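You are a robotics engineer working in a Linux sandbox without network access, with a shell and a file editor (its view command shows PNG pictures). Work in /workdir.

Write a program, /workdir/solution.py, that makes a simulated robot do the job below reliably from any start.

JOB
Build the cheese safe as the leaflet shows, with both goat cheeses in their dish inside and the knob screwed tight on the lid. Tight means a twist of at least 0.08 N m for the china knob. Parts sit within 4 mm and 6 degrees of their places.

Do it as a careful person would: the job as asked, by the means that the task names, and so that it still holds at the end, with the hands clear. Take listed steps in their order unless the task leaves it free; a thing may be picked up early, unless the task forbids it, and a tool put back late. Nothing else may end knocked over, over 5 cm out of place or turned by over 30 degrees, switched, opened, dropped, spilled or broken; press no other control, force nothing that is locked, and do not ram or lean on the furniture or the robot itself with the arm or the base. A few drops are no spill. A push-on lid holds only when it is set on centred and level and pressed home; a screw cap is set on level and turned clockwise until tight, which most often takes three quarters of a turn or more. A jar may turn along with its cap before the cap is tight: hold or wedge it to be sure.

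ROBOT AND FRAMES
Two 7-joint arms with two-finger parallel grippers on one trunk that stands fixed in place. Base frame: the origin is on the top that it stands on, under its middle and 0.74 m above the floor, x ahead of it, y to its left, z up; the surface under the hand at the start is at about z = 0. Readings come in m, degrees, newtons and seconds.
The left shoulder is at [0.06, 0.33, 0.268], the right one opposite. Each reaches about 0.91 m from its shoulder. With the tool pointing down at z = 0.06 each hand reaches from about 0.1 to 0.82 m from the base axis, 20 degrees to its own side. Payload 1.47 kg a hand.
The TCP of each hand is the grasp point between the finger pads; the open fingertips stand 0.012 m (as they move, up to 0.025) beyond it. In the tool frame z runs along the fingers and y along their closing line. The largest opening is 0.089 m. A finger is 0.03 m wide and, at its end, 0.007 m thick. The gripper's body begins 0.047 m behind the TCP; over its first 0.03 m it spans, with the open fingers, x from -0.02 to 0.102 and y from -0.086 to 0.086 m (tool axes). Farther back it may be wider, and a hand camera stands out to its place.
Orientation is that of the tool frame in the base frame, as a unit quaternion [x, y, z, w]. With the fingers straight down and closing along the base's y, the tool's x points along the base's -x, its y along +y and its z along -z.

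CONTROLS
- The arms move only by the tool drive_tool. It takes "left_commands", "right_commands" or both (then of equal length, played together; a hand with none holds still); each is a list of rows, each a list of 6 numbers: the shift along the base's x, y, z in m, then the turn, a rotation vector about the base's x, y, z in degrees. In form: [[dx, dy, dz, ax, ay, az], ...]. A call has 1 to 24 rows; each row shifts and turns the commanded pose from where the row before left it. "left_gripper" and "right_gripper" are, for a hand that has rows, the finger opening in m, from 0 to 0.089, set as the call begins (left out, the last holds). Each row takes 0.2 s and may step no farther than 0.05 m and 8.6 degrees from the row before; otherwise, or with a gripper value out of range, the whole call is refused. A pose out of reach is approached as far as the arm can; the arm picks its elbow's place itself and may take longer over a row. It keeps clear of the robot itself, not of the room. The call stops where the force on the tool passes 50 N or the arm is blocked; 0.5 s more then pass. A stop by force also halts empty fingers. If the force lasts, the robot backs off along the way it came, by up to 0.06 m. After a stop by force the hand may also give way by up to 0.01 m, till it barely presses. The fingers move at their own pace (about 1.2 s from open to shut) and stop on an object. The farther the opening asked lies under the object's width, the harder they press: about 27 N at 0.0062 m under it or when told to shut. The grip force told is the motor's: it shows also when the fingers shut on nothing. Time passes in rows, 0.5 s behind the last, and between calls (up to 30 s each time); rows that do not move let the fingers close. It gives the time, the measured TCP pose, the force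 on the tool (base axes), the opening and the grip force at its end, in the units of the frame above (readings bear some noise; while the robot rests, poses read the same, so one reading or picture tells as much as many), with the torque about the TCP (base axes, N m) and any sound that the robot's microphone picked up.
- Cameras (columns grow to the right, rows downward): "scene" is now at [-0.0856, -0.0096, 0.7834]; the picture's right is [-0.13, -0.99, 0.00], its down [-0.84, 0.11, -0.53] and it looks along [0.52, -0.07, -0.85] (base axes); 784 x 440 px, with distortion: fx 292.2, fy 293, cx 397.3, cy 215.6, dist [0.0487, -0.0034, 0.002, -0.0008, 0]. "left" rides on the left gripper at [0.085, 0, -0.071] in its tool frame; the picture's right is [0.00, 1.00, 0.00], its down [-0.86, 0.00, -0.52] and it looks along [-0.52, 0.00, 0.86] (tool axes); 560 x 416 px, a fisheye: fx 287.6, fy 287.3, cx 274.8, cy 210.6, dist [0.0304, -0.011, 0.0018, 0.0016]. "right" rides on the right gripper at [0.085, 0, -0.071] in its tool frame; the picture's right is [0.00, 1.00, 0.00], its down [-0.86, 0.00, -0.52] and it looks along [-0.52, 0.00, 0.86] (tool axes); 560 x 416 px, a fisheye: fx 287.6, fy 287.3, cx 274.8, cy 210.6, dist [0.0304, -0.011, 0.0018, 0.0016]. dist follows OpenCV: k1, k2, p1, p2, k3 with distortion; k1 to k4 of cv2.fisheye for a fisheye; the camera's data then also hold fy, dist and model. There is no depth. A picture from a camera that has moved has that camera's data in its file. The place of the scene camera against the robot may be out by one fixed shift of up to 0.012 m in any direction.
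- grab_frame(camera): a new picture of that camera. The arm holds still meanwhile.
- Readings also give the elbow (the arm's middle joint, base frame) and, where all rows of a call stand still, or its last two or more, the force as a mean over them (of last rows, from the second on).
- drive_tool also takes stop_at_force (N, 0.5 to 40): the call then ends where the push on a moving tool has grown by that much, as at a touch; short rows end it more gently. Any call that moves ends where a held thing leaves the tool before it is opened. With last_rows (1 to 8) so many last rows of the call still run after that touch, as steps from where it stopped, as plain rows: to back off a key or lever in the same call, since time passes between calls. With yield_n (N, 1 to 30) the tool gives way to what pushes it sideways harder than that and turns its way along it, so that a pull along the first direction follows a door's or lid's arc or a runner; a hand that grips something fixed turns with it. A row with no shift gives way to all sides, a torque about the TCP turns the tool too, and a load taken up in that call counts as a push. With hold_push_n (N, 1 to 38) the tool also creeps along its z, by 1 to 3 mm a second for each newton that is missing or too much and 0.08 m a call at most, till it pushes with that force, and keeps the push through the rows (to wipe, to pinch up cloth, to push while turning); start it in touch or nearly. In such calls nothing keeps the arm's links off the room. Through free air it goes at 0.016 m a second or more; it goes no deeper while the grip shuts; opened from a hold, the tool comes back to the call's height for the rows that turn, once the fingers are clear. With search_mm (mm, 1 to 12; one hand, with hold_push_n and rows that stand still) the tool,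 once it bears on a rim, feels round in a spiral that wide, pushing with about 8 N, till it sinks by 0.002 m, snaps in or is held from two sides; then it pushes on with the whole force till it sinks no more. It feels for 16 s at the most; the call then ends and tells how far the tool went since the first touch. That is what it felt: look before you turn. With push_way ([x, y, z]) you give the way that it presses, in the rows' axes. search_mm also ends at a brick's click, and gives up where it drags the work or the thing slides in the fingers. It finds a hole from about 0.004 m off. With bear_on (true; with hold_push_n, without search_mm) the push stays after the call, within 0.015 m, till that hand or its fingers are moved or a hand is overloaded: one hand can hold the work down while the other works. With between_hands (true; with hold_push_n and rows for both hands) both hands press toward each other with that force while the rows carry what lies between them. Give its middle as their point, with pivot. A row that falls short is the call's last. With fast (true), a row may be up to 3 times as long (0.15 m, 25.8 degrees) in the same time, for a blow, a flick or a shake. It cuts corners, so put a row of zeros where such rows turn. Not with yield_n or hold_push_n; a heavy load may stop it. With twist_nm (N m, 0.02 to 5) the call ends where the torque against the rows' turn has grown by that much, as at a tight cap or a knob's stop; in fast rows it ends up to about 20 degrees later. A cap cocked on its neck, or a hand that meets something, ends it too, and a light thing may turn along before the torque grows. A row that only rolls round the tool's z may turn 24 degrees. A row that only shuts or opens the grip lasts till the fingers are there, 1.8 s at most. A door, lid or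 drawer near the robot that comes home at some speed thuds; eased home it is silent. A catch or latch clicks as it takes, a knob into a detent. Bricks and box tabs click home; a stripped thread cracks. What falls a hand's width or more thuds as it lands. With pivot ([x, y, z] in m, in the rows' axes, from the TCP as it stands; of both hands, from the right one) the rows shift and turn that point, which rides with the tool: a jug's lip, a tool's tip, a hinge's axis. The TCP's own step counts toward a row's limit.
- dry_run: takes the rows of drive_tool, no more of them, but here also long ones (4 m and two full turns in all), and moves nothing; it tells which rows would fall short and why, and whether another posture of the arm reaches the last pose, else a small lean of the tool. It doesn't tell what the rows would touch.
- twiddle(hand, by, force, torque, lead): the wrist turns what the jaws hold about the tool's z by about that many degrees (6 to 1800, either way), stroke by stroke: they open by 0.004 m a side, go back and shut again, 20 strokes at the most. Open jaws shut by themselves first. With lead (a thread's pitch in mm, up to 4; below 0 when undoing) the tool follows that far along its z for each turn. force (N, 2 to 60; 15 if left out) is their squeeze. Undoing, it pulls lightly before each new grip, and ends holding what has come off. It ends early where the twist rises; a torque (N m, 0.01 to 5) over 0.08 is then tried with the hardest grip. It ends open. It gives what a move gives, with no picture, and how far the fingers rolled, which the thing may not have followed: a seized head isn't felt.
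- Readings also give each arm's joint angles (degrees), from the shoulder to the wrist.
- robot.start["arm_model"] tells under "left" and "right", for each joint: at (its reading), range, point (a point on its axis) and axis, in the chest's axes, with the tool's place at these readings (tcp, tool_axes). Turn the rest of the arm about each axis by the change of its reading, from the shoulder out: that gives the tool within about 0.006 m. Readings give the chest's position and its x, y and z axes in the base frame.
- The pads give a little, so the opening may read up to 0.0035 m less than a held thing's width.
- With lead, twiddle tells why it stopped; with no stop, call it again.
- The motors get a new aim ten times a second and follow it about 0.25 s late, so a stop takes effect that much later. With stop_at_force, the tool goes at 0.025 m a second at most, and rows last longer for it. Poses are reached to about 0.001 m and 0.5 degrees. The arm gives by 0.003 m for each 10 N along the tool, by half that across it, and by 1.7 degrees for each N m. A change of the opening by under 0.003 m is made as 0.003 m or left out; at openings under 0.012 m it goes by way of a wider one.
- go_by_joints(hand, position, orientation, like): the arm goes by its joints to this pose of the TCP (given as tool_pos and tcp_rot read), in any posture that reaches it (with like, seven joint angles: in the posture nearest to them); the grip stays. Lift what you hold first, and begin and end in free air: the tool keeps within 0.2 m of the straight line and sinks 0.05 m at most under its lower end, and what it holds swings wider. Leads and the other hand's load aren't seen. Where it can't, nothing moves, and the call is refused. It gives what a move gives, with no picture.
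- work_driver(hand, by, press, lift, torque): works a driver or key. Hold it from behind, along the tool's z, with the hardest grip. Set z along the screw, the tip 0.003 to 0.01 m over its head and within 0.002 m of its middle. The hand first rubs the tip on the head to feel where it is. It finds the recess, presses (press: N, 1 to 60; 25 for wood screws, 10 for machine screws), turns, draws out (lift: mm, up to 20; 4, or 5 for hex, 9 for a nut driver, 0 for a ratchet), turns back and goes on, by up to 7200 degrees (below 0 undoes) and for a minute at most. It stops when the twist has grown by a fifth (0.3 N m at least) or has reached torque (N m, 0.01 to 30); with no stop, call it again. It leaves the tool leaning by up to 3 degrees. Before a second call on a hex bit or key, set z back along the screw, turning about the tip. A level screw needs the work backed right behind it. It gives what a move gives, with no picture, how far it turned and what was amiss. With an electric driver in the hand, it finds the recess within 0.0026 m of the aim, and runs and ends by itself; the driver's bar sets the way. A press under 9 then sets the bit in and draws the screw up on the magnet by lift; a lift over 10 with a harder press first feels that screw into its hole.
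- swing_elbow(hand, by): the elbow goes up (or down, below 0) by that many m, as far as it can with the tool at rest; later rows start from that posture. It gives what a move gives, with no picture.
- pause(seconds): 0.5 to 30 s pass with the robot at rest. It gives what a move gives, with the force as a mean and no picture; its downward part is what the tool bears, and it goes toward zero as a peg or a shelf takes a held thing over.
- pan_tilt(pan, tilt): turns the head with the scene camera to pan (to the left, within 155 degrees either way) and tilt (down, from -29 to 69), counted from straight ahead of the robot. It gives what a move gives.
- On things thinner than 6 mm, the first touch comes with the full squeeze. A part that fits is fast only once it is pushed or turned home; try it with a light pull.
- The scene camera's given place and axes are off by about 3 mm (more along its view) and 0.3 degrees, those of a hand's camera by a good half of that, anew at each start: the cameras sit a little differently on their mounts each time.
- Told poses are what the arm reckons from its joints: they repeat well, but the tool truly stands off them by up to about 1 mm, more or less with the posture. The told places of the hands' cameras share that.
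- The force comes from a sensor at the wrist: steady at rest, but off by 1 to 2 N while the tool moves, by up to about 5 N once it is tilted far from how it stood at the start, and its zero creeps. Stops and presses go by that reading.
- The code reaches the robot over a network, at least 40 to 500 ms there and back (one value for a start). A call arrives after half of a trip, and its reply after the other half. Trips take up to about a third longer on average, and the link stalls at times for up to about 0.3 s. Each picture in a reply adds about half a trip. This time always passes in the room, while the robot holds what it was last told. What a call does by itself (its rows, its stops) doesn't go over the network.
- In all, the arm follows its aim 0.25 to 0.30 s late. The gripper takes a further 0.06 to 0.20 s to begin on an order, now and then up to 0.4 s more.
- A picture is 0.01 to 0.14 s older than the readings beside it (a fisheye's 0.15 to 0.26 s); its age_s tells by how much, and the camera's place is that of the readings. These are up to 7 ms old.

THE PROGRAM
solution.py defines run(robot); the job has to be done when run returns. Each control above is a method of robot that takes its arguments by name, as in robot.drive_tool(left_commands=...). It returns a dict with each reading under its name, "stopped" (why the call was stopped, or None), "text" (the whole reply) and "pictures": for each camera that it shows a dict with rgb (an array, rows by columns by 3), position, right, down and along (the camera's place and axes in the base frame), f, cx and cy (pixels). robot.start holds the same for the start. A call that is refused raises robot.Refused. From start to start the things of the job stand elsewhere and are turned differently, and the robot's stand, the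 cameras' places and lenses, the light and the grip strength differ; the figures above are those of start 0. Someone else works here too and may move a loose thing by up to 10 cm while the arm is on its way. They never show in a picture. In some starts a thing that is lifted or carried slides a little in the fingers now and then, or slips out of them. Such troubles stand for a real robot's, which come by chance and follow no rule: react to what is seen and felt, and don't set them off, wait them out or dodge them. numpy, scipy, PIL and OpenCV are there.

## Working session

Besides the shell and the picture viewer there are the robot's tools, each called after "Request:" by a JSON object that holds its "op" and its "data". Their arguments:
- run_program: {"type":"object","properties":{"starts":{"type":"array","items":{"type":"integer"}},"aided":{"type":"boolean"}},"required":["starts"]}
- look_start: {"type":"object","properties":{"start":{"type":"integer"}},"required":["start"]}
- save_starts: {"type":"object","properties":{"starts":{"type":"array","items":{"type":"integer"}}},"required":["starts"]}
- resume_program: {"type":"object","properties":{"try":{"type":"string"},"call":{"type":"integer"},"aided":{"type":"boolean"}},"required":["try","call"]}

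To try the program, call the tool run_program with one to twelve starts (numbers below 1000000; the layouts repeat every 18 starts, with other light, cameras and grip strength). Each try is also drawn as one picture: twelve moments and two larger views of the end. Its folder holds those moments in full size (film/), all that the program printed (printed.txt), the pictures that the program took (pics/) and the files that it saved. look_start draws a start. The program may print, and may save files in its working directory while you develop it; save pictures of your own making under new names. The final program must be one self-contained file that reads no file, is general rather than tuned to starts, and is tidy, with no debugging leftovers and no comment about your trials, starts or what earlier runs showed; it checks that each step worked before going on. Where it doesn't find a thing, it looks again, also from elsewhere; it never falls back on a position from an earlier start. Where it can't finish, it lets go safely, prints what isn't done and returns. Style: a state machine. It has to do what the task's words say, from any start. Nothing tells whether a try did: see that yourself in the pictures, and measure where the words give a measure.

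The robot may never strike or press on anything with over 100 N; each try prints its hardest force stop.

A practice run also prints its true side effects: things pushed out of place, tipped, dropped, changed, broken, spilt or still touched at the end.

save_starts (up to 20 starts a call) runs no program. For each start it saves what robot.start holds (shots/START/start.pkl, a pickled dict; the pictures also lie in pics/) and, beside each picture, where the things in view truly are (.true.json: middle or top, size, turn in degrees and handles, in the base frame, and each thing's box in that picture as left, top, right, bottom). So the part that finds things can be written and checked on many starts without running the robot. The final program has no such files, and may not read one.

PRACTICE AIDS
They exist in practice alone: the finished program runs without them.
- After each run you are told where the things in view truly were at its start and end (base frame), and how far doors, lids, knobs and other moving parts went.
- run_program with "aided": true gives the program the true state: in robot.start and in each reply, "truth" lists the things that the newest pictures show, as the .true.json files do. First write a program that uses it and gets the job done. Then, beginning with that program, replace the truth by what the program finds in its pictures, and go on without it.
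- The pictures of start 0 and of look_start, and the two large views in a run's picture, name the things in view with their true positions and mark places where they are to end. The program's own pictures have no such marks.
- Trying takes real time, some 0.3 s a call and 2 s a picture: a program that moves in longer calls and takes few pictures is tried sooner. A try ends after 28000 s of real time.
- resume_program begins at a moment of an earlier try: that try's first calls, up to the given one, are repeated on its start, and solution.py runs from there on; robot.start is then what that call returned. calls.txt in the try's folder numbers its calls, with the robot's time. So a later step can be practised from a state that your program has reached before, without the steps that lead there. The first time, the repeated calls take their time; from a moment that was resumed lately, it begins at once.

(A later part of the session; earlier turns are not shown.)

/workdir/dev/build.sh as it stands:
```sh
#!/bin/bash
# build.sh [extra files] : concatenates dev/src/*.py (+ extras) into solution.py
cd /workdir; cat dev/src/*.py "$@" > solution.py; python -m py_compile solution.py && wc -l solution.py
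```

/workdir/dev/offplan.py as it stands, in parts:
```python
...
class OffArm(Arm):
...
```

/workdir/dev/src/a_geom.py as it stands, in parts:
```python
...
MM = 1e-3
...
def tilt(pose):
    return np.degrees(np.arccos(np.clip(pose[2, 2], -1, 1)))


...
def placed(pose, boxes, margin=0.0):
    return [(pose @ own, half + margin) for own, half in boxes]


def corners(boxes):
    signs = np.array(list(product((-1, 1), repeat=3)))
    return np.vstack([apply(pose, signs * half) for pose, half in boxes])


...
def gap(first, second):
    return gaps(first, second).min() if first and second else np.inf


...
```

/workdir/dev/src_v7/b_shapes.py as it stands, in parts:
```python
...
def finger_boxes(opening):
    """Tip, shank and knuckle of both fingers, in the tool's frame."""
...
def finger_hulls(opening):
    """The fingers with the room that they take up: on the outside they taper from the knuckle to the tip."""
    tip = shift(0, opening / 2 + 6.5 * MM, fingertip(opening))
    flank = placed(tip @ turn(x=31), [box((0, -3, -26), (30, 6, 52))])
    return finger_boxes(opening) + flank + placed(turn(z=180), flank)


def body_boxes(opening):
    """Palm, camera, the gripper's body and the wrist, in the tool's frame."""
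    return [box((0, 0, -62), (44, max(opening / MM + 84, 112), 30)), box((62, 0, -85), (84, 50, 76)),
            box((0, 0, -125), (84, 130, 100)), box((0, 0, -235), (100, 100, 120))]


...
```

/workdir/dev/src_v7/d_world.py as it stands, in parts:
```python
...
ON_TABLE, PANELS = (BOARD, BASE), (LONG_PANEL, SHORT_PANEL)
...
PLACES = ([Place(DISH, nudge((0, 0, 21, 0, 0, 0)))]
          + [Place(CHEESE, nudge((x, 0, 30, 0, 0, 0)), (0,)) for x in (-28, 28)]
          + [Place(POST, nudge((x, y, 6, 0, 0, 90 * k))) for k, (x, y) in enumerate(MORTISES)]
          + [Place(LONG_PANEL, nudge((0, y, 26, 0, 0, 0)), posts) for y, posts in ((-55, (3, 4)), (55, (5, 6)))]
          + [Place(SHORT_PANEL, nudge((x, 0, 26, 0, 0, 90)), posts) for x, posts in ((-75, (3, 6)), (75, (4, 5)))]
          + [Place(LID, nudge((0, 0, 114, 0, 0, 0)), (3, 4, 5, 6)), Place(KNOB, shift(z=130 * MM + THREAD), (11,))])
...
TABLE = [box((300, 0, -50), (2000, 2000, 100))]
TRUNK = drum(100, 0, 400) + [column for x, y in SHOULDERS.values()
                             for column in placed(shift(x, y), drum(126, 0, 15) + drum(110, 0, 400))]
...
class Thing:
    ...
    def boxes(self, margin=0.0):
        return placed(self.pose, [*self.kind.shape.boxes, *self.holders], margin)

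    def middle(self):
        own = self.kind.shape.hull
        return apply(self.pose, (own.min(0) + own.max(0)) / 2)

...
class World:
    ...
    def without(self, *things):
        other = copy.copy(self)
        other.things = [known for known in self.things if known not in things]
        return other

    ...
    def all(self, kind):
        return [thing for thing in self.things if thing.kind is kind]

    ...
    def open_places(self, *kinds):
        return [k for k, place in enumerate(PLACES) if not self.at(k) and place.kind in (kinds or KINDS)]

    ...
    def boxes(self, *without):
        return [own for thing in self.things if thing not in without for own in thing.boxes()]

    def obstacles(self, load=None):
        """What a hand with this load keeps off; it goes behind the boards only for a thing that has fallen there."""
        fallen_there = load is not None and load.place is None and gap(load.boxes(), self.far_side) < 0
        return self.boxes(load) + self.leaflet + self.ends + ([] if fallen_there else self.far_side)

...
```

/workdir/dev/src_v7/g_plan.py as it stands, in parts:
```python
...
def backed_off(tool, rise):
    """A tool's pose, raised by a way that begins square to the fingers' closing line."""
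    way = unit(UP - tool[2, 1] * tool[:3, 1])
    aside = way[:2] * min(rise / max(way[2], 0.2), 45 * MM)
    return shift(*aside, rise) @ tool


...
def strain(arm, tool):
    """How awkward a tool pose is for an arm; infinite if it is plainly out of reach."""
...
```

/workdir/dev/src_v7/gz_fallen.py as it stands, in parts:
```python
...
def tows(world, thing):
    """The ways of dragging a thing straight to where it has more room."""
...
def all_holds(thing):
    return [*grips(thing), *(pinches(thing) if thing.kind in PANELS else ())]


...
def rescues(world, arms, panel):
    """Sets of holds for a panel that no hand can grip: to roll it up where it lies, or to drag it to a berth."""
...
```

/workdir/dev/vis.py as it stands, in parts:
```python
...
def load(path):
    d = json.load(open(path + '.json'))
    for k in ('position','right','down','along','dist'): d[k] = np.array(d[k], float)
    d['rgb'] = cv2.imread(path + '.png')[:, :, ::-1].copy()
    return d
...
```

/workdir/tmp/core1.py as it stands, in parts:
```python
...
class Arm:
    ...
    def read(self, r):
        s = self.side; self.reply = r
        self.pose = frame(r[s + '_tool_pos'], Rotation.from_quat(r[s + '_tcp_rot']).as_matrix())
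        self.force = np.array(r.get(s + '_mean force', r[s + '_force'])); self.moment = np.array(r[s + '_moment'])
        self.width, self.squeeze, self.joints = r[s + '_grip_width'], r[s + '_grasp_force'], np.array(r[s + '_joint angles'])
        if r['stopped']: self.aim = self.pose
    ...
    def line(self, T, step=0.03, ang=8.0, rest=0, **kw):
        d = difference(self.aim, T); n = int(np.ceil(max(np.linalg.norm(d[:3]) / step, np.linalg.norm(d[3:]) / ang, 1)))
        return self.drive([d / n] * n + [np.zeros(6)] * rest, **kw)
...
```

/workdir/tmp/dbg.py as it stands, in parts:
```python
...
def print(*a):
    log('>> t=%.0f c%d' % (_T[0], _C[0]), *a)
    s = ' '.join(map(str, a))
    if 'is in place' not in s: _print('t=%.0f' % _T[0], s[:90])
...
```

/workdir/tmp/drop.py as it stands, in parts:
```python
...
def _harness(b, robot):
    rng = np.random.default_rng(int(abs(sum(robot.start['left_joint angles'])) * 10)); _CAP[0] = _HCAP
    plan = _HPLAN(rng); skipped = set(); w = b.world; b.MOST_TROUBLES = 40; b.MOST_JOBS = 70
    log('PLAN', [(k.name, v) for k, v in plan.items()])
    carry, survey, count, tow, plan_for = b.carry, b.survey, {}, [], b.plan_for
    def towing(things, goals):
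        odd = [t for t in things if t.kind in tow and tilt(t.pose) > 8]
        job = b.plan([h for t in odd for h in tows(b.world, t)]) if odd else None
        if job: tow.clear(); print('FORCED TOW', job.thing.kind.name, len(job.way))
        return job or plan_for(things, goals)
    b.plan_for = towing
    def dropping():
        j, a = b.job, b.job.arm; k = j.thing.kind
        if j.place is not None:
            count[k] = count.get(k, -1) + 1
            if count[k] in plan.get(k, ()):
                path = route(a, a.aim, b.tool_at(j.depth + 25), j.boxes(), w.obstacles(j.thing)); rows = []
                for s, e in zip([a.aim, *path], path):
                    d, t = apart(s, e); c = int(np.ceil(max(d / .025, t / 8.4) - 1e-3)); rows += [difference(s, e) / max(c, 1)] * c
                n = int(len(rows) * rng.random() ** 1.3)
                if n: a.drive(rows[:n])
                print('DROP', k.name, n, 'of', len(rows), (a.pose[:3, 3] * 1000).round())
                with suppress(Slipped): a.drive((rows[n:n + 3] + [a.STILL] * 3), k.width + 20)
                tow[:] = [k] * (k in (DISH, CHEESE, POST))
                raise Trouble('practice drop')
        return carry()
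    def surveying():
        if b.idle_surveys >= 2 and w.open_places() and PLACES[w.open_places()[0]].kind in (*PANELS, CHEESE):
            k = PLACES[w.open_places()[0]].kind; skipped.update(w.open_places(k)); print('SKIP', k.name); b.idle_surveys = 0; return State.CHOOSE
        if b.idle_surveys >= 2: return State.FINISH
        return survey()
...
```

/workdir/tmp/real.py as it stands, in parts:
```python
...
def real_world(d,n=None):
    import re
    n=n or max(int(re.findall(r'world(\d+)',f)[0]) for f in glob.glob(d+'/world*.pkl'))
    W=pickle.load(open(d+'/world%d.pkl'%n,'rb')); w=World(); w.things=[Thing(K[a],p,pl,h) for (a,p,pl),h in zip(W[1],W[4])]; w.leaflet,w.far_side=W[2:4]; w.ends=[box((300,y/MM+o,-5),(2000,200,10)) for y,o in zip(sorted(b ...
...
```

```bash
cd /workdir; cat dev/src/a_geom.py; sed -n 100,174p dev/src/b_shapes.py
```

```text
"""Builds the cheese safe: dish, cheeses, posts, long panels, short panels, lid and knob.

The hand cameras find each part by its edges. A state machine takes the parts to their places in
the leaflet's order and checks each move by sight and by touch before it goes on.
"""
import copy
from contextlib import suppress
from dataclasses import dataclass, field, replace
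from enum import Enum, auto
from heapq import heapify, heappop, heappush
from itertools import count as counter, islice, product

import cv2
import numpy as np
from scipy.ndimage import gaussian_filter, map_coordinates, maximum_filter1d
from scipy.spatial.transform import Rotation

MM = 1e-3
UP = np.array([0.0, 0.0, 1.0])


class Trouble(Exception):
    """Something did not go as it should."""


class OutOfReach(Trouble):
    """An arm cannot get to a pose."""


class Slipped(Trouble):
    """Something that both fingers touched has left them."""


# ---------------------------------------------------------------- poses (4 x 4 matrices) and boxes

def unit(v):
    return v / (np.linalg.norm(v, axis=-1, keepdims=True) + 1e-12)


def frame(position=(0, 0, 0), rotation=np.eye(3)):
    pose = np.eye(4)
    pose[:3, :3], pose[:3, 3] = rotation, position
    return pose


def shift(x=0.0, y=0.0, z=0.0):
    return frame((x, y, z))


def turn(x=0.0, y=0.0, z=0.0):
    """A turn by a rotation vector in degrees."""
    return frame(rotation=cv2.Rodrigues(np.radians([x, y, z]))[0])


def nudge(step):
    """A small move, given in mm and degrees."""
    return shift(*np.multiply(step[:3], MM)) @ turn(*step[3:])


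def inverse(pose):
    return frame(-pose[:3, :3].T @ pose[:3, 3], pose[:3, :3].T)


def apply(pose, points):
    return points @ pose[:3, :3].T + pose[:3, 3]


def difference(start, end):
    """Shift (m) and rotation vector (degrees) that lead from one pose to another, in base axes."""
    rotation = Rotation.from_matrix(end[:3, :3] @ start[:3, :3].T)
    return np.r_[end[:3, 3] - start[:3, 3], rotation.as_rotvec(degrees=True)]


def moved(pose, step):
    return frame(pose[:3, 3] + step[:3], turn(*step[3:])[:3, :3] @ pose[:3, :3])


def apart(first, second):
    """Distance (m) and angle (degrees) between two poses."""
    step = difference(first, second)
    return np.linalg.norm(step[:3]), np.linalg.norm(step[3:])


def near(first, second, millimetres, degrees):
    distance, angle = apart(first, second)
    return distance < millimetres * MM and angle < degrees


def heading(pose):
    return np.degrees(np.arctan2(pose[1, 0], pose[0, 0]))


def tilt(pose):
    return np.degrees(np.arccos(np.clip(pose[2, 2], -1, 1)))


def askew(pose):
    """How many degrees a pose is from resting on a face."""
    return np.degrees(np.arccos(min(np.abs(pose[2, :3]).max(), 1)))


def box(middle, size):
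    """A box as its pose and half sizes, from its middle and size in mm."""
    return shift(*np.multiply(middle, MM)), np.multiply(size, MM / 2)


def placed(pose, boxes, margin=0.0):
    return [(pose @ own, half + margin) for own, half in boxes]


def corners(boxes):
    signs = np.array(list(product((-1, 1), repeat=3)))
    return np.vstack([apply(pose, signs * half) for pose, half in boxes])


def gaps(first, second):
    """For each pair of boxes their distance along a separating axis; less than 0 if they cut into each other."""
    (a, half_a), (b, half_b) = (map(np.array, zip(*boxes)) for boxes in (first, second))
    i, j = np.indices((len(a), len(b))).reshape(2, -1)
    axes_a, axes_b = a[i, :3, :3].transpose(0, 2, 1), b[j, :3, :3].transpose(0, 2, 1)
    across = unit(np.cross(axes_a[:, :, None], axes_b[:, None]).reshape(-1, 9, 3))
    axes = np.concatenate([axes_a, axes_b, across], 1)
    spans = (np.abs(axes @ (b[j, :3, 3:] - a[i, :3, 3:]))
             - np.abs(axes @ a[i, :3, :3]) @ half_a[i, :, None]
             - np.abs(axes @ b[j, :3, :3]) @ half_b[j, :, None])
    return np.where(np.linalg.norm(axes, axis=2) > 0.999, spans[..., 0], -np.inf).max(1)


def gap(first, second):
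    return gaps(first, second).min() if first and second else np.inf


def hidden(eye, points, boxes):
    """Which points lie behind one of the boxes, as seen from the eye."""
    behind = np.zeros(len(points), bool)
    for pose, half in boxes:
        start = (eye - pose[:3, 3]) @ pose[:3, :3]
        rays = (points - eye) @ pose[:3, :3] + 1e-12
        low, high = (-half - start) / rays, (half - start) / rays
        enter, leave = np.minimum(low, high).max(1), np.maximum(low, high).min(1)
        behind |= (enter < leave) & (enter < 1) & (leave > 0)
    return behind




def post_shape():
    """A square post with grooves along its +x and +y faces."""
    section = np.array([(-10, -10), (10, -10), (10, -3.5), (5, -3.5), (5, 3.5), (10, 3.5),
                        (10, 10), (3.5, 10), (3.5, 5), (-3.5, 5), (-3.5, 10), (-10, 10)])
    edges = loop(section, 0) + loop(section, 115) + uprights(section[np.abs(section).max(1) == 10], 0, 115)
    pieces = ((-2.5, -2.5, 15, 15), (0, -6.75, 20, 6.5), (-6.75, 0, 6.5, 20), (6.75, 6.75, 6.5, 6.5))
    solids = [box((x, y, 57.5), (length, width, 115)) for x, y, length, width in pieces]
    return Angular(edges, [box((0, 0, 57.5), (20, 20, 115))], 6, 4, solids)


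def panel_shape(length):
    """A frame with gauze in it; its bevels make it look a little thinner than it is."""
    window = [(np.r_[x0, y, z0], np.r_[x1, y, z1]) for y in (-2.75, 2.75)
              for (x0, z0, _), (x1, z1, _) in loop(rectangle(length - 26, 69, 0, 47.5), 0)]
    return Angular(prism(rectangle(length, 5.5), 0, 95) + window, [box((0, 0, 47.5), (length, 5.5, 95))], 7, 6)


def lid_shape():
    """The lid, from the underside of its plug up; the stud stands on top."""
    boxes = [box((0, 0, 12), (188, 148, 8)), box((0, 0, 4), (142, 102, 8)), box((0, 0, 22), (6, 6, 12))]
    return Angular(loop(rectangle(188, 148), 16), boxes, 3)


def fingers_shape():
    """The outline of the wide open fingers as their own camera sees it, in the tool's frame."""
    lines = np.array([((14, 48, 10.5), (14, 50.5, 10.5)), ((14, 52.65, 9), (14, 52.65, -2)),
                      ((11, 44.1, 9), (-11, 44.1, 9)), ((-14, 44.1, 7), (-14, 44.1, -10))])
    return Angular([*lines, *lines * (1, -1, 1)], body_boxes(0)[:1], 100, 8)


def fingertip(opening):
    """How far the fingertips stand beyond the TCP at this opening, in m."""
    return np.sqrt(0.055 ** 2 - (opening / 2 - 0.009) ** 2) - 0.030


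def finger_boxes(opening):
    """Tip, shank and knuckle of both fingers, in the tool's frame."""
    tip, inner = fingertip(opening) / MM, opening / 2 / MM
    parts = ((30, inner, inner + 7, 0, 19), (30, inner, inner + 13, 18, 45),
             (36, max(inner - 6, 6), inner + 38, 42, 68))
    return [box((0, side * (near + far) / 2, tip - (front + back) / 2), (width, far - near, back - front))
            for side in (-1, 1) for width, near, far, front, back in parts]


def finger_hulls(opening):
    """The fingers with the room that they take up: on the outside they taper from the knuckle to the tip."""
    tip = shift(0, opening / 2 + 6.5 * MM, fingertip(opening))
    flank = placed(tip @ turn(x=31), [box((0, -3, -26), (30, 6, 52))])
    return finger_boxes(opening) + flank + placed(turn(z=180), flank)


def body_boxes(opening):
    """Palm, camera, the gripper's body and the wrist, in the tool's frame."""
    return [box((0, 0, -62), (44, max(opening / MM + 84, 112), 30)), box((62, 0, -85), (84, 50, 76)),
            box((0, 0, -125), (84, 130, 100)), box((0, 0, -235), (100, 100, 120))]


def hand_boxes(opening):
    return finger_hulls(opening) + body_boxes(opening)


# What holds a panel, a post and the lid on their boards, as it stands on the table.
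CLIP = [box((0, y, 20), (60, 4, 20)) for y in (-5.5, 5.5)]
SOCKET = [placed(turn(z=angle), [box((12.3, 0, 15.5), (3.4, 28, 11))])[0] for angle in (0, 90, 180, 270)]
RAILS = [box((x, 0, 16), (10, 100, 12)) for x in (-45, 45)]

WIDE_OPEN = 88.8
MORTISES = [(-75, -55), (75, -55), (75, 55), (-75, 55)]
DOWN = turn(y=180)
STANDING, OVERTURNED = np.eye(4), turn(x=180)
LYING, ON_END = turn(x=90), shift(z=47.5 * MM) @ turn(y=90) @ shift(z=-47.5 * MM)
```

```bash
cd /workdir
sed -i 's/; w = b.world; b.MOST/; b.MOST/; s/w.obstacles(j.thing)); rows/b.world.obstacles(j.thing)); rows/; s/        if b.idle_surveys >= 2 and w.open_places/        w = b.world\n        if b.idle_surveys >= 2 and w.open_places/' tmp/drop.py; grep -n "w\b" tmp/drop.py | cut -c1-150; dev/build.sh; for s in 105 109 111; do grep -h "DROP\|SURVEY" runs/043_start$s/log.txt | tail -4 | cut -c1-420; echo; done; timeout 500 python3 tmp/real.py 043_start105 043_start109 043_start111; cat tmp/l5.py; cat tmp/l4.py
```

```text
7:    carry, survey, count, tow, plan_for = b.carry, b.survey, {}, [], b.plan_for
9:        odd = [t for t in things if t.kind in tow and tilt(t.pose) > 8]
11:        if job: tow.clear(); print('FORCED TOW', job.thing.kind.name, len(job.way))
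26:                tow[:] = [k] * (k in (DISH, CHEESE, POST))
30:        w = b.world
31:        if b.idle_surveys >= 2 and w.open_places() and PLACES[w.open_places()[0]].kind in (*PANELS, CHEESE):
32:            k = PLACES[w.open_places()[0]].kind; skipped.update(w.open_places(k)); print('SKIP', k.name); b.idle_surveys = 0; return State.CHOOSE
2035 solution.py
SURVEY t=1278 c729 #129 board [340 254   5] t0 s64; board [ 336 -306    5] t0 s52; base [347 -34  13] t0 s66; lid [ 415 -298   36] t0 s70; long  [453 316  58] t0 s55; short [411 183  58] t0 s58; short [306 177  58] t0 s55; knob [  95 -247   16] t0 s73; long  [353 310  58] t0 s62 placed [0, 1, 2, 3, 4, 5, 6] []
>> t=1886 c1087 DROP knob 5 of 16 [211. -90.  98.]
SURVEY t=1980 c1147 #189 board [340 254   5] t0 s64; board [ 336 -306    5] t0 s52; base [347 -34  13] t0 s66; knob [250 -31  39] t66 s55 placed [0, 1, 2, 3, 4, 5, 6, 7, 8, 9, 10, 11] []
SURVEY t=2100 c1203 #201 board [340 254   5] t0 s64; board [ 336 -306    5] t0 s52; base [347 -34  13] t0 s66; knob [251 -30  39] t65 s55 placed [0, 1, 2, 3, 4, 5, 6, 7, 8, 9, 10, 11] []

SURVEY t=656 c467 #76 board [ 339 -310    5] t0 s47; board [342 249   5] t0 s41; base [359 -45  13] t0 s53; lid [ 418 -310   36] t0 s64; long  [357 305  58] t0 s47; long  [457 308  57] t0 s47; knob [  73 -163   16] t0 s77; short [412 176  57] t1 s43; short [306 166  58] t0 s42; post [328 208  68] t0 s55 placed [0, 1, 2, 3, 4, 6] []
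>> t=982 c709 DROP short panel 8 of 15 [439.  68. 211.]
SURVEY t=1054 c768 #120 board [ 339 -310    5] t0 s47; board [342 249   5] t0 s41; base [359 -44  13] t0 s53; lid [ 418 -310   36] t0 s64; knob [  73 -163   16] t0 s77; short [531  99  12] t83 s51 placed [0, 1, 2, 3, 4, 5, 6, 7, 8, 10] []
SURVEY t=1153 c825 #132 board [ 339 -310    5] t0 s47; board [343 249   5] t0 s41; base [359 -44  13] t0 s53; lid [ 418 -310   36] t0 s64; knob [  73 -163   16] t0 s77; short [531  99  12] t83 s51 placed [0, 1, 2, 3, 4, 5, 6, 7, 8, 10] []

SURVEY t=684 c441 #76 board [389 350   5] t0 s69; board [ 392 -242    5] t0 s58; base [378  34  13] t0 s66; lid [ 470 -245   36] t0 s61; long  [505 405  57] t0 s57; long  [405 405  58] t0 s57; short [455 275  58] t0 s52; short [350 275  58] t0 s48; knob [170 -83  16] t0 s66; post [203 241  10] t90 s54 placed [0, 1, 2, 3, 4, 5] []
>> t=1111 c709 DROP short panel 1 of 13 [455. 276. 172.]
SURVEY t=1191 c768 #127 board [390 349   5] t0 s69; board [ 392 -242    5] t0 s58; base [378  33  13] t0 s66; lid [ 470 -245   36] t0 s61; knob [170 -83  15] t0 s66; short [514 276  20] t101 s63 placed [0, 1, 2, 3, 4, 5, 6, 7, 8, 9] []
SURVEY t=1296 c825 #139 board [390 350   5] t0 s69; board [ 392 -242    5] t0 s58; base [378  33  13] t0 s66; lid [ 470 -245   36] t0 s61; knob [170 -83  16] t0 s66; short [514 276  20] t101 s63 placed [0, 1, 2, 3, 4, 5, 6, 7, 8, 9] []

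043_start105 FAIL 24s
043_start109 FAIL 6s
043_start111 FAIL 6s
import sys; cases=sys.argv[1:]
import pickle, collections
sys.argv=['x','0','x']
exec(open('dev/offdrop.py').read().split("if __name__=='__main__':\n  ok")[0])
def why(w,j):
    names=[(o.kind.name,o.boxes()) for o in w.things if o is not j.thing]+[('leaflet',w.leaflet),('far',w.far_side),('table',TABLE),('trunk',TRUNK)]
    out=set()
    for tool in j.way+[backed_off(j.way[0],r) for r in (.03,.07)]:
        f=placed(tool,finger_hulls(j.opening*MM)+finger_boxes(j.thing.kind.width*MM)); b=placed(tool,body_boxes(j.opening*MM))
        for n,bx in names:
            if gap(f,bx)<=.0014: out.add('f:%s%d'%(n[:5],gap(f,bx)*1000))
            if gap(b,bx)<=.006: out.add('b:%s%d'%(n[:5],gap(b,bx)*1000))
    return sorted(out)
for c in cases:
    part,idx=c.split(':'); D=pickle.load(open('tmp/drops%s.pkl'%part,'rb')); n,w,t=scene(int(idx)); arms=[OffArm('right'),OffArm('left')]
    print(c,describe(t))
    H=[h for h in all_holds(t) if min(strain(a,h.way[0]) for a in arms)<np.inf]
    R=sorted(((why(w,h),h) for h in H),key=lambda e:len(e[0]))
    for r,h in R[:6]: print('  hold pen',h.penalty,'lean %d'%(180-tilt(h.way[0])),r)
    T=sorted(tows(w,t),key=lambda j:len(j.way)); print('  tows',len(T))
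    for j in T[:12:3]: print('  tow',len(j.way),why(w,j)[:8])
    print('  blockers',[o.kind.name for o in blockers(w,arms,t)], [(a.side,[round(max(strain(a,x) for x in j.way),1) for j in T if not why(w,j)]) for a in arms])
import sys; cases=sys.argv[1:]
import pickle
sys.argv=['x','0','x']
exec(open('dev/offdrop.py').read().split("if __name__=='__main__':\n  ok")[0])
tiles=[]
for c in cases:
    part,idx=c.split(':'); D=pickle.load(open('tmp/drops%s.pkl'%part,'rb')); n,w,t=scene(int(idx)); arms=[OffArm('right'),OffArm('left')]
    T=list(tows(w,t)); print(c,describe(t),'tows',len(T),'feasible',len(list(islice(jobs(w,arms,T),30))),[(o.kind.name[:5],round(gap(o.boxes(),t.boxes())*1000)) for o in w.things if o is not t and gap(o.boxes(),t.boxes())<.04],'far',round(gap(t.boxes(),w.far_side)*1000))
    im=np.full((400,400,3),255,np.uint8); c0=t.middle()
    for bx,col in [(b,(0,0,0)) for b in w.without(t).obstacles()+TRUNK]+[(b,(0,0,255)) for b in t.boxes()]:
        p=corners([bx]); px=np.c_[200-(p[:,1]-c0[1])*1000,200-(p[:,0]-c0[0])*1000].astype(np.int32); cv2.polylines(im,[cv2.convexHull(px)],True,col,1)
    tiles.append(im)
cv2.imwrite('tmp/v.png',np.vstack([np.hstack(tiles[:3]),np.hstack((tiles[3:]+[tiles[0]*0]*3)[:3])]))
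```

```bash
cd /workdir; cat > tmp/l8.py <<'E'
import sys; cases=sys.argv[1:]; sys.argv=['x']
exec(open('tmp/real.py').read().split("if __name__=='__main__':")[0])
def why(w,j):
    fs=[] if gap(j.thing.boxes(),w.far_side)<0 else [('far',w.far_side)]
    names=[(o.kind.name,o.boxes()) for o in w.things if o is not j.thing]+[('leaflet',w.leaflet),('table',TABLE),('trunk',TRUNK)]+fs
    out=set()
    for tool in j.way+[backed_off(j.way[0],r) for r in (.03,.07)]:
        f=placed(tool,finger_hulls(j.opening*MM)+finger_boxes(j.thing.kind.width*MM)); b=placed(tool,body_boxes(j.opening*MM))
        for n,bx in names:
            if gap(f,bx)<=.0014: out.add('f:%s%d'%(n[:5],gap(f,bx)*1000))
            if gap(b,bx)<=.006: out.add('b:%s%d'%(n[:5],gap(b,bx)*1000))
    return sorted(out)
tiles=[]
for c in cases:
    r,_,n=c.partition(':'); d=glob.glob('runs/'+r)[0]; w=real_world(d,int(n or 0)); k=PLACES[w.open_places()[0]].kind
    t=[x for x in w.all(k) if x.place is None][0]; arms=[OffArm('right'),OffArm('left')]
    print(c,t.kind.name,t.middle()*1000,tilt(t.pose),'far gap',gap(t.boxes(),w.far_side), 'leaflet',gap(t.boxes(),w.leaflet))
    H=[h for h in all_holds(t) if min(strain(a,h.way[0]) for a in arms)<np.inf]
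    R=sorted(((why(w,h),h) for h in H),key=lambda e:len(e[0]))
    for r,h in R[:6]: print('  hold pen %.1f'%h.penalty,'lean %d'%(180-tilt(h.way[0])),r)
    T=sorted(tows(w,t),key=lambda j:len(j.way)); print('  tows',len(T))
    for j in T[:12:3]: print('  tow',len(j.way),why(w,j)[:8])
    if t.kind in PANELS:
        for holds in rescues(w,arms,t): print('  rescue',len(holds),[ (len(h.way),why(w,h)) for h in holds[:2]])
    im=np.full((600,600,3),255,np.uint8); c0=t.middle()
    for bx,col in [(b,(0,0,0)) for b in w.without(t).obstacles()+TRUNK]+[(b,(0,0,255)) for b in t.boxes()]:
        p=corners([bx]); px=np.c_[300-(p[:,1]-c0[1])*1000,300-(p[:,0]-c0[0])*1000].astype(np.int32); cv2.polylines(im,[cv2.convexHull(px)],True,col,1)
    tiles.append(im)
cv2.imwrite('tmp/v.png',np.hstack(tiles))
E
timeout 550 python3 tmp/l8.py 043_start105 043_start109 043_start111
```

```text
043_start105 knob [250.64 -29.97  39.31] 65.96077093451683 far gap 0.20185036535700382 leaflet 0.21187494118644928
  hold pen 3.0 lean 60 ['b:table-17', 'f:base-6', 'f:lid-9']
  hold pen 3.0 lean 60 ['b:lid0', 'f:base-6', 'f:lid-9']
  hold pen 1.0 lean 39 ['b:trunk-37', 'f:lid-6', 'f:post-3', 'f:post-4']
  hold pen 3.0 lean 39 ['b:trunk-39', 'f:lid-6', 'f:post-1', 'f:post-3']
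  hold pen 1.0 lean 24 ['f:lid-9', 'f:post-3', 'f:post-5', 'f:post-7']
  hold pen 3.0 lean 24 ['f:lid-9', 'f:post-4', 'f:post-6', 'f:post0']
  tows 1272
  tow 4 ['b:lid4', 'f:lid-15', 'f:lid-3', 'f:lid-9', 'f:post-12', 'f:post-16', 'f:post-3', 'f:short-1']
  tow 4 ['b:lid4', 'f:lid-13', 'f:lid-16', 'f:lid-18', 'f:lid-9', 'f:long 0', 'f:post-7', 'f:post0']
  tow 4 ['b:lid-1', 'b:lid-7', 'b:lid4', 'f:lid-15', 'f:lid-3', 'f:lid-9', 'f:post-12', 'f:post-16']
  tow 4 ['b:lid4', 'f:lid-13', 'f:lid-16', 'f:lid-18', 'f:lid-9', 'f:long 0', 'f:post-7', 'f:post0']
043_start109 short panel [530.99  98.73  11.69] 83.85499113086055 far gap -0.01992587543014016 leaflet 0.16344722353010416
  hold pen 7.5 lean 45 ['b:board-3', 'f:board0']
  hold pen 7.5 lean 45 ['b:board-3', 'f:board0']
  hold pen 7.5 lean 45 ['b:board-3', 'f:board0']
  hold pen 7.5 lean 45 ['b:board-3', 'f:board0']
  hold pen 4.9 lean 45 ['b:board0', 'f:board-12', 'f:table-10']
  hold pen 4.9 lean 45 ['b:board0', 'f:board-12', 'f:table-10']
  tows 0
043_start111 short panel [513.59 275.79  20.41] 101.92128561668945 far gap -0.0068242778972340545 leaflet 0.27424651576595904
  hold pen 6.2 lean 30 ['f:board-14']
  hold pen 6.2 lean 30 ['f:board-14']
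  hold pen 6.2 lean 30 ['f:board-14']
  hold pen 6.2 lean 30 ['f:board-14']
  hold pen 5.4 lean 30 ['f:board-14']
  hold pen 5.4 lean 30 ['f:board-14']
  tows 0
```

View /workdir/tmp/v.png

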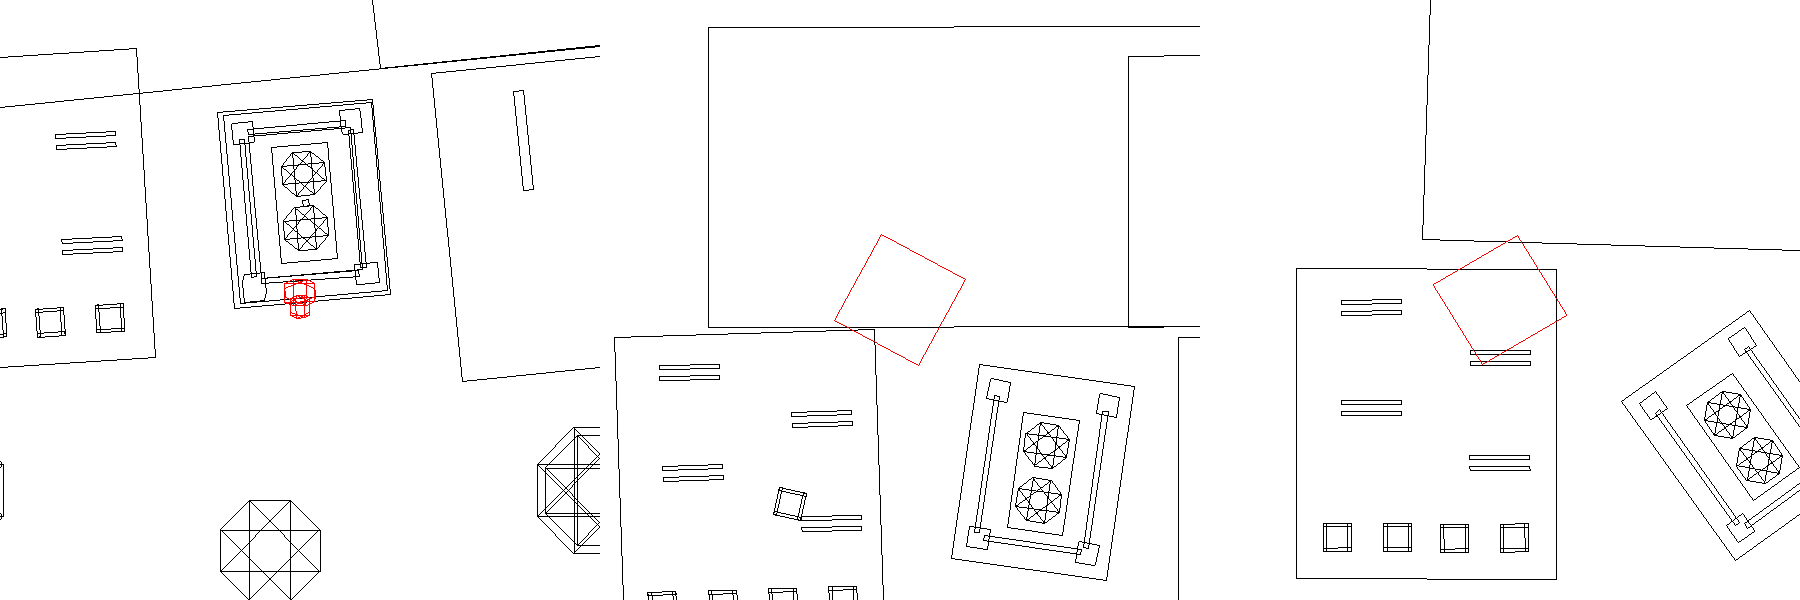

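```bash
cd /workdir; python3 - <<'E'
from PIL import Image
import glob
fs=['runs/043_start109/film.png','runs/043_start111/film.png']
ims=[Image.open(f) for f in fs]; print(ims[0].size)
W,H=ims[0].size
out=Image.new('RGB',(W,2*int(H*0.42)))
for i,im in enumerate(ims): out.paste(im.crop((0,H-int(H*0.42),W,H)),(0,i*int(H*0.42)))
out.save('tmp/v.png')
E
```

```text
(1280, 1000)
```

View /workdir/tmp/v.png

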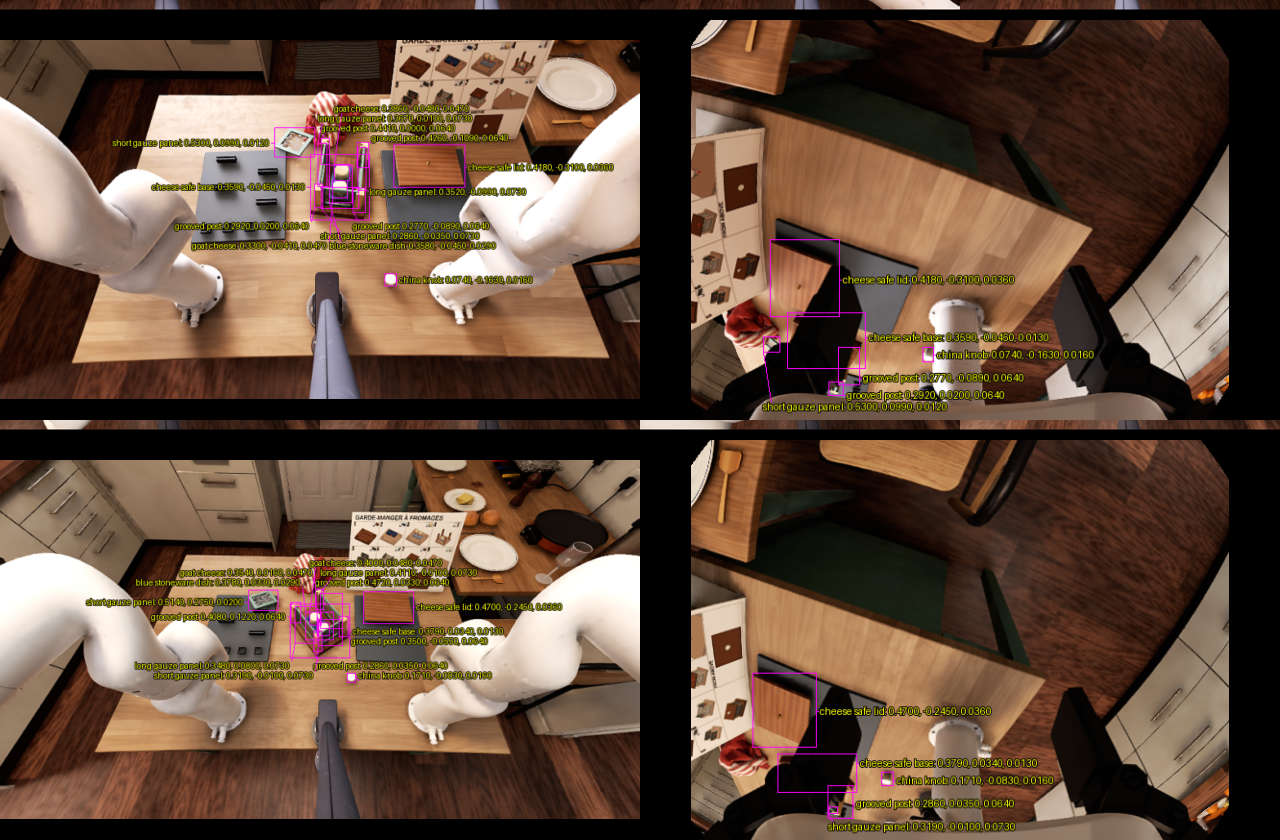

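```bash
cd /workdir; ls shots/0 shots/0/pics; python3 - <<'E'
import json,glob
for n in range(18):
    fs=glob.glob('shots/%d/**/*scene*.true.json'%n,recursive=True)
    T=json.load(open(fs[0])); T=T if isinstance(T,list) else T.get('things',T)
    if n==0: print([t['name'] for t in T]); print([t for t in T if 'cloth' in t['name'] or 'towel' in t['name']])
    print(n,[(t['name'][:12],t.get('centre') or t.get('top'),t.get('yaw')) for t in T if any(k in t['name'] for k in ('cloth','towel','board','base','leaflet','mat'))])
E
python3 - <<'E'
from PIL import Image
import glob
out=Image.new('RGB',(6*260,3*170))
for n in range(18):
    im=Image.open(glob.glob('/workdir/shots/%d/pics/*scene*.png'%n)[0]).crop((130,20,650,360)).resize((260,170))
    out.paste(im,(n%6*260,n//6*170))
out.save('/workdir/tmp/v.png')
E
```

```text
shots/0:
pics
start.pkl

shots/0/pics:
000_left.json
000_left.png
000_left.true.json
000_right.json
000_right.png
000_right.true.json
000_scene.json
000_scene.png
000_scene.true.json
['cheese safe base', 'grooved post', 'grooved post', 'grooved post', 'grooved post', 'long gauze panel', 'long gauze panel', 'short gauze panel', 'short gauze panel', 'blue stoneware dish', 'goat cheese', 'goat cheese', 'cheese safe lid', 'china knob', 'panel board', 'lid board']
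[]
0 [('cheese safe ', [0.351, -0.125, 0.013], -97.0), ('panel board', [0.39, 0.15, 0.015], -90.0), ('lid board', [0.381, -0.397, 0.011], -88.0)]
1 [('cheese safe ', [0.359, -0.045, 0.013], -8.0), ('lid board', [0.34, -0.31, 0.011], -90.0), ('cheese safe ', [0.627, -0.409, 0.133], -89.0)]
2 [('cheese safe ', [0.391, 0.002, 0.013], 0.0), ('panel board', [0.39, 0.3, 0.015], -90.0)]
3 [('cheese safe ', [0.379, 0.034, 0.013], 35.0), ('lid board', [0.392, -0.242, 0.011], -92.0)]
4 [('cheese safe ', [0.278, -0.079, 0.013], -158.0), ('panel board', [0.29, 0.2, 0.015], -90.0)]
5 [('cheese safe ', [0.363, 0.03, 0.013], -89.0), ('panel board', [0.389, 0.307, 0.015], -90.0), ('lid board', [0.39, -0.26, 0.011], -90.0)]
6 [('cheese safe ', [0.246, -0.068, 0.013], -85.0), ('panel board', [0.343, 0.201, 0.015], -90.0)]
7 [('cheese safe ', [0.242, -0.024, 0.013], 146.0), ('panel board', [0.34, 0.25, 0.015], -90.0), ('lid board', [0.333, -0.304, 0.011], -88.0)]
8 [('cheese safe ', [0.309, 0.02, 0.013], 80.0), ('lid board', [0.394, -0.258, 0.011], -87.0), ('panel board', [0.39, 0.3, 0.015], -90.0)]
9 [('cheese safe ', [0.255, -0.081, 0.013], 57.0), ('lid board', [0.29, -0.36, 0.011], -90.0)]
10 [('cheese safe ', [0.449, -0.095, 0.013], 103.0), ('panel board', [0.39, 0.2, 0.015], -90.0), ('lid board', [0.382, -0.361, 0.011], -89.0)]
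11 [('cheese safe ', [0.398, 0.007, 0.013], 175.0), ('lid board', [0.39, -0.26, 0.011], -90.0), ('cheese safe ', [0.673, -0.363, 0.133], -93.0)]
12 [('cheese safe ', [0.318, -0.018, 0.013], -162.0), ('panel board', [0.346, 0.246, 0.015], -88.0), ('lid board', [0.339, -0.301, 0.011], -89.0)]
13 [('cheese safe ', [0.36, 0.017, 0.013], -179.0), ('panel board', [0.39, 0.25, 0.015], -90.0), ('lid board', [0.39, -0.31, 0.011], -90.0)]
14 [('cheese safe ', [0.286, 0.014, 0.013], -25.0), ('panel board', [0.34, 0.3, 0.015], -90.0), ('lid board', [0.339, -0.26, 0.011], -90.0)]
15 [('cheese safe ', [0.348, -0.034, 0.013], -175.0), ('panel board', [0.342, 0.254, 0.015], -87.0), ('lid board', [0.337, -0.305, 0.011], -84.0)]
16 [('cheese safe ', [0.318, -0.066, 0.013], -91.0), ('panel board', [0.345, 0.204, 0.015], -89.0), ('lid board', [0.352, -0.354, 0.011], -90.0)]
17 [('cheese safe ', [0.375, -0.084, 0.013], -106.0), ('panel board', [0.39, 0.2, 0.015], -90.0), ('lid board', [0.39, -0.36, 0.011], -90.0)]
```

View /workdir/tmp/v.png

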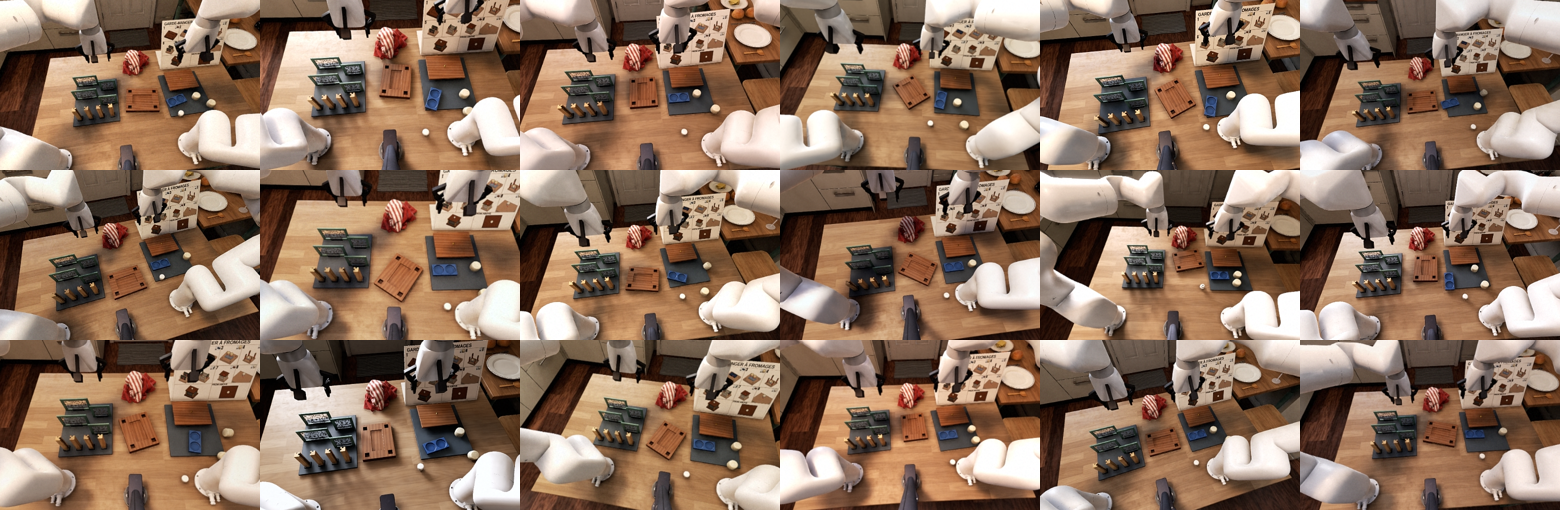

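```bash
cd /workdir; cat > tmp/m1.py <<'E'
import json,glob,cv2,numpy as np
tiles=[]
for n in range(18):
    c=json.load(open('shots/%d/pics/000_scene.json'%n)); im=cv2.imread('shots/%d/pics/000_scene.png'%n)
    T=[]
    for f in glob.glob('shots/%d/pics/*.true.json'%n): T+=json.load(open(f))
    B={t['name']:t['centre'] for t in T if 'board' in t['name']}
    pb=B.get('panel board') or [B['lid board'][0],B['lid board'][1]+.56]; lb=B.get('lid board') or [pb[0],pb[1]-.56]
    x0=pb[0]+.155; y0=(pb[1]+lb[1])/2
    xs=x0+np.arange(.4,-.1,-.002); ys=y0+np.arange(.45,-.2,-.002)
    X,Y=np.meshgrid(xs,ys,indexing='ij'); P=np.c_[X.ravel(),Y.ravel(),0*X.ravel()]
    R=np.array([c['right'],c['down'],c['along']]); Q=(P-c['position'])@R.T
    K=np.array([[c['f'],0,c['cx']],[0,c.get('fy',c['f']),c['cy']],[0,0,1]])
    uv=cv2.projectPoints(Q,np.zeros(3),np.zeros(3),K,np.array(c['dist']))[0].reshape(*X.shape,2).astype(np.float32)
    o=cv2.remap(im,uv[...,0],uv[...,1],cv2.INTER_LINEAR)
    for d in (0,.1,.2): cv2.line(o,(0,int((.4-d)/.002)),(400,int((.4-d)/.002)),(255,0,0),1)
    for d in (0,.1): cv2.line(o,(int((.45-d)/.002),0),(int((.45-d)/.002),400),(0,255,0),1)
    tiles.append(o)
cv2.imwrite('tmp/v.png',np.vstack([np.hstack(tiles[k:k+6]) for k in (0,6,12)]))
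E
python3 tmp/m1.py
```

```text
Traceback (most recent call last):
  File "/workdir/tmp/m1.py", line 7, in <module>
    B={t['name']:t['centre'] for t in T if 'board' in t['name']}
                                                      ~^^^^^^^^
TypeError: string indices must be integers, not 'str'
```

View /workdir/tmp/v.png

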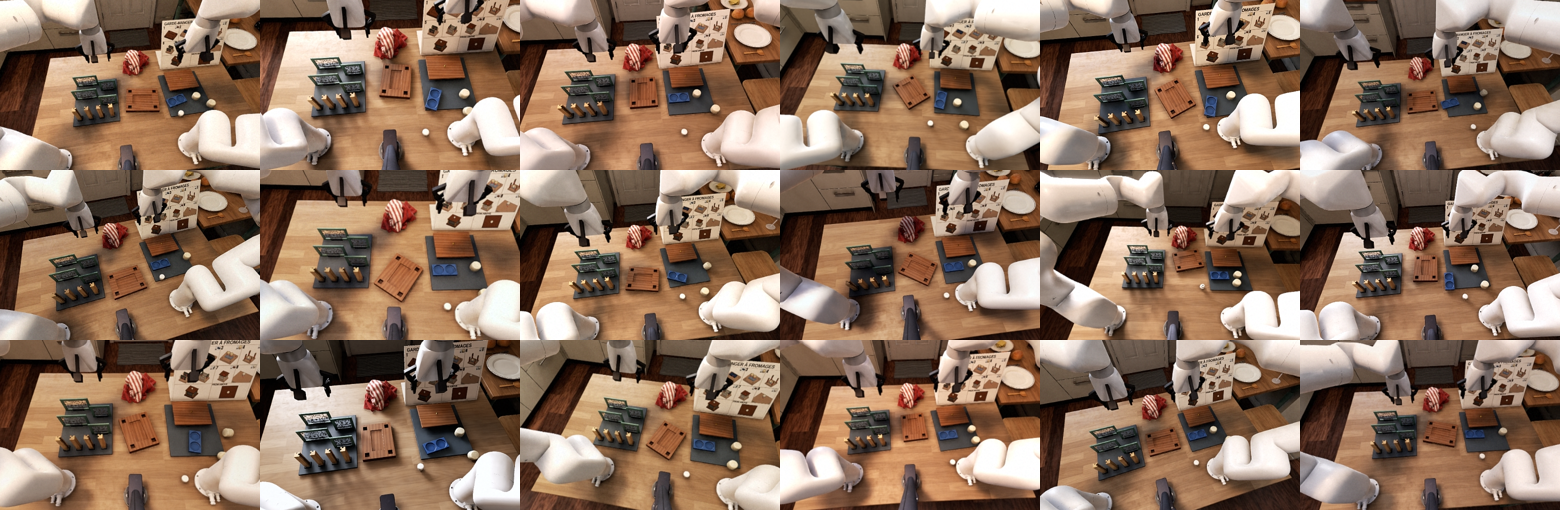

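```bash
cd /workdir; sed -i "s/T+=json.load(open(f))/T+=json.load(open(f))['things']/" tmp/m1.py; python3 tmp/m1.py
```

```text
(no output)
```

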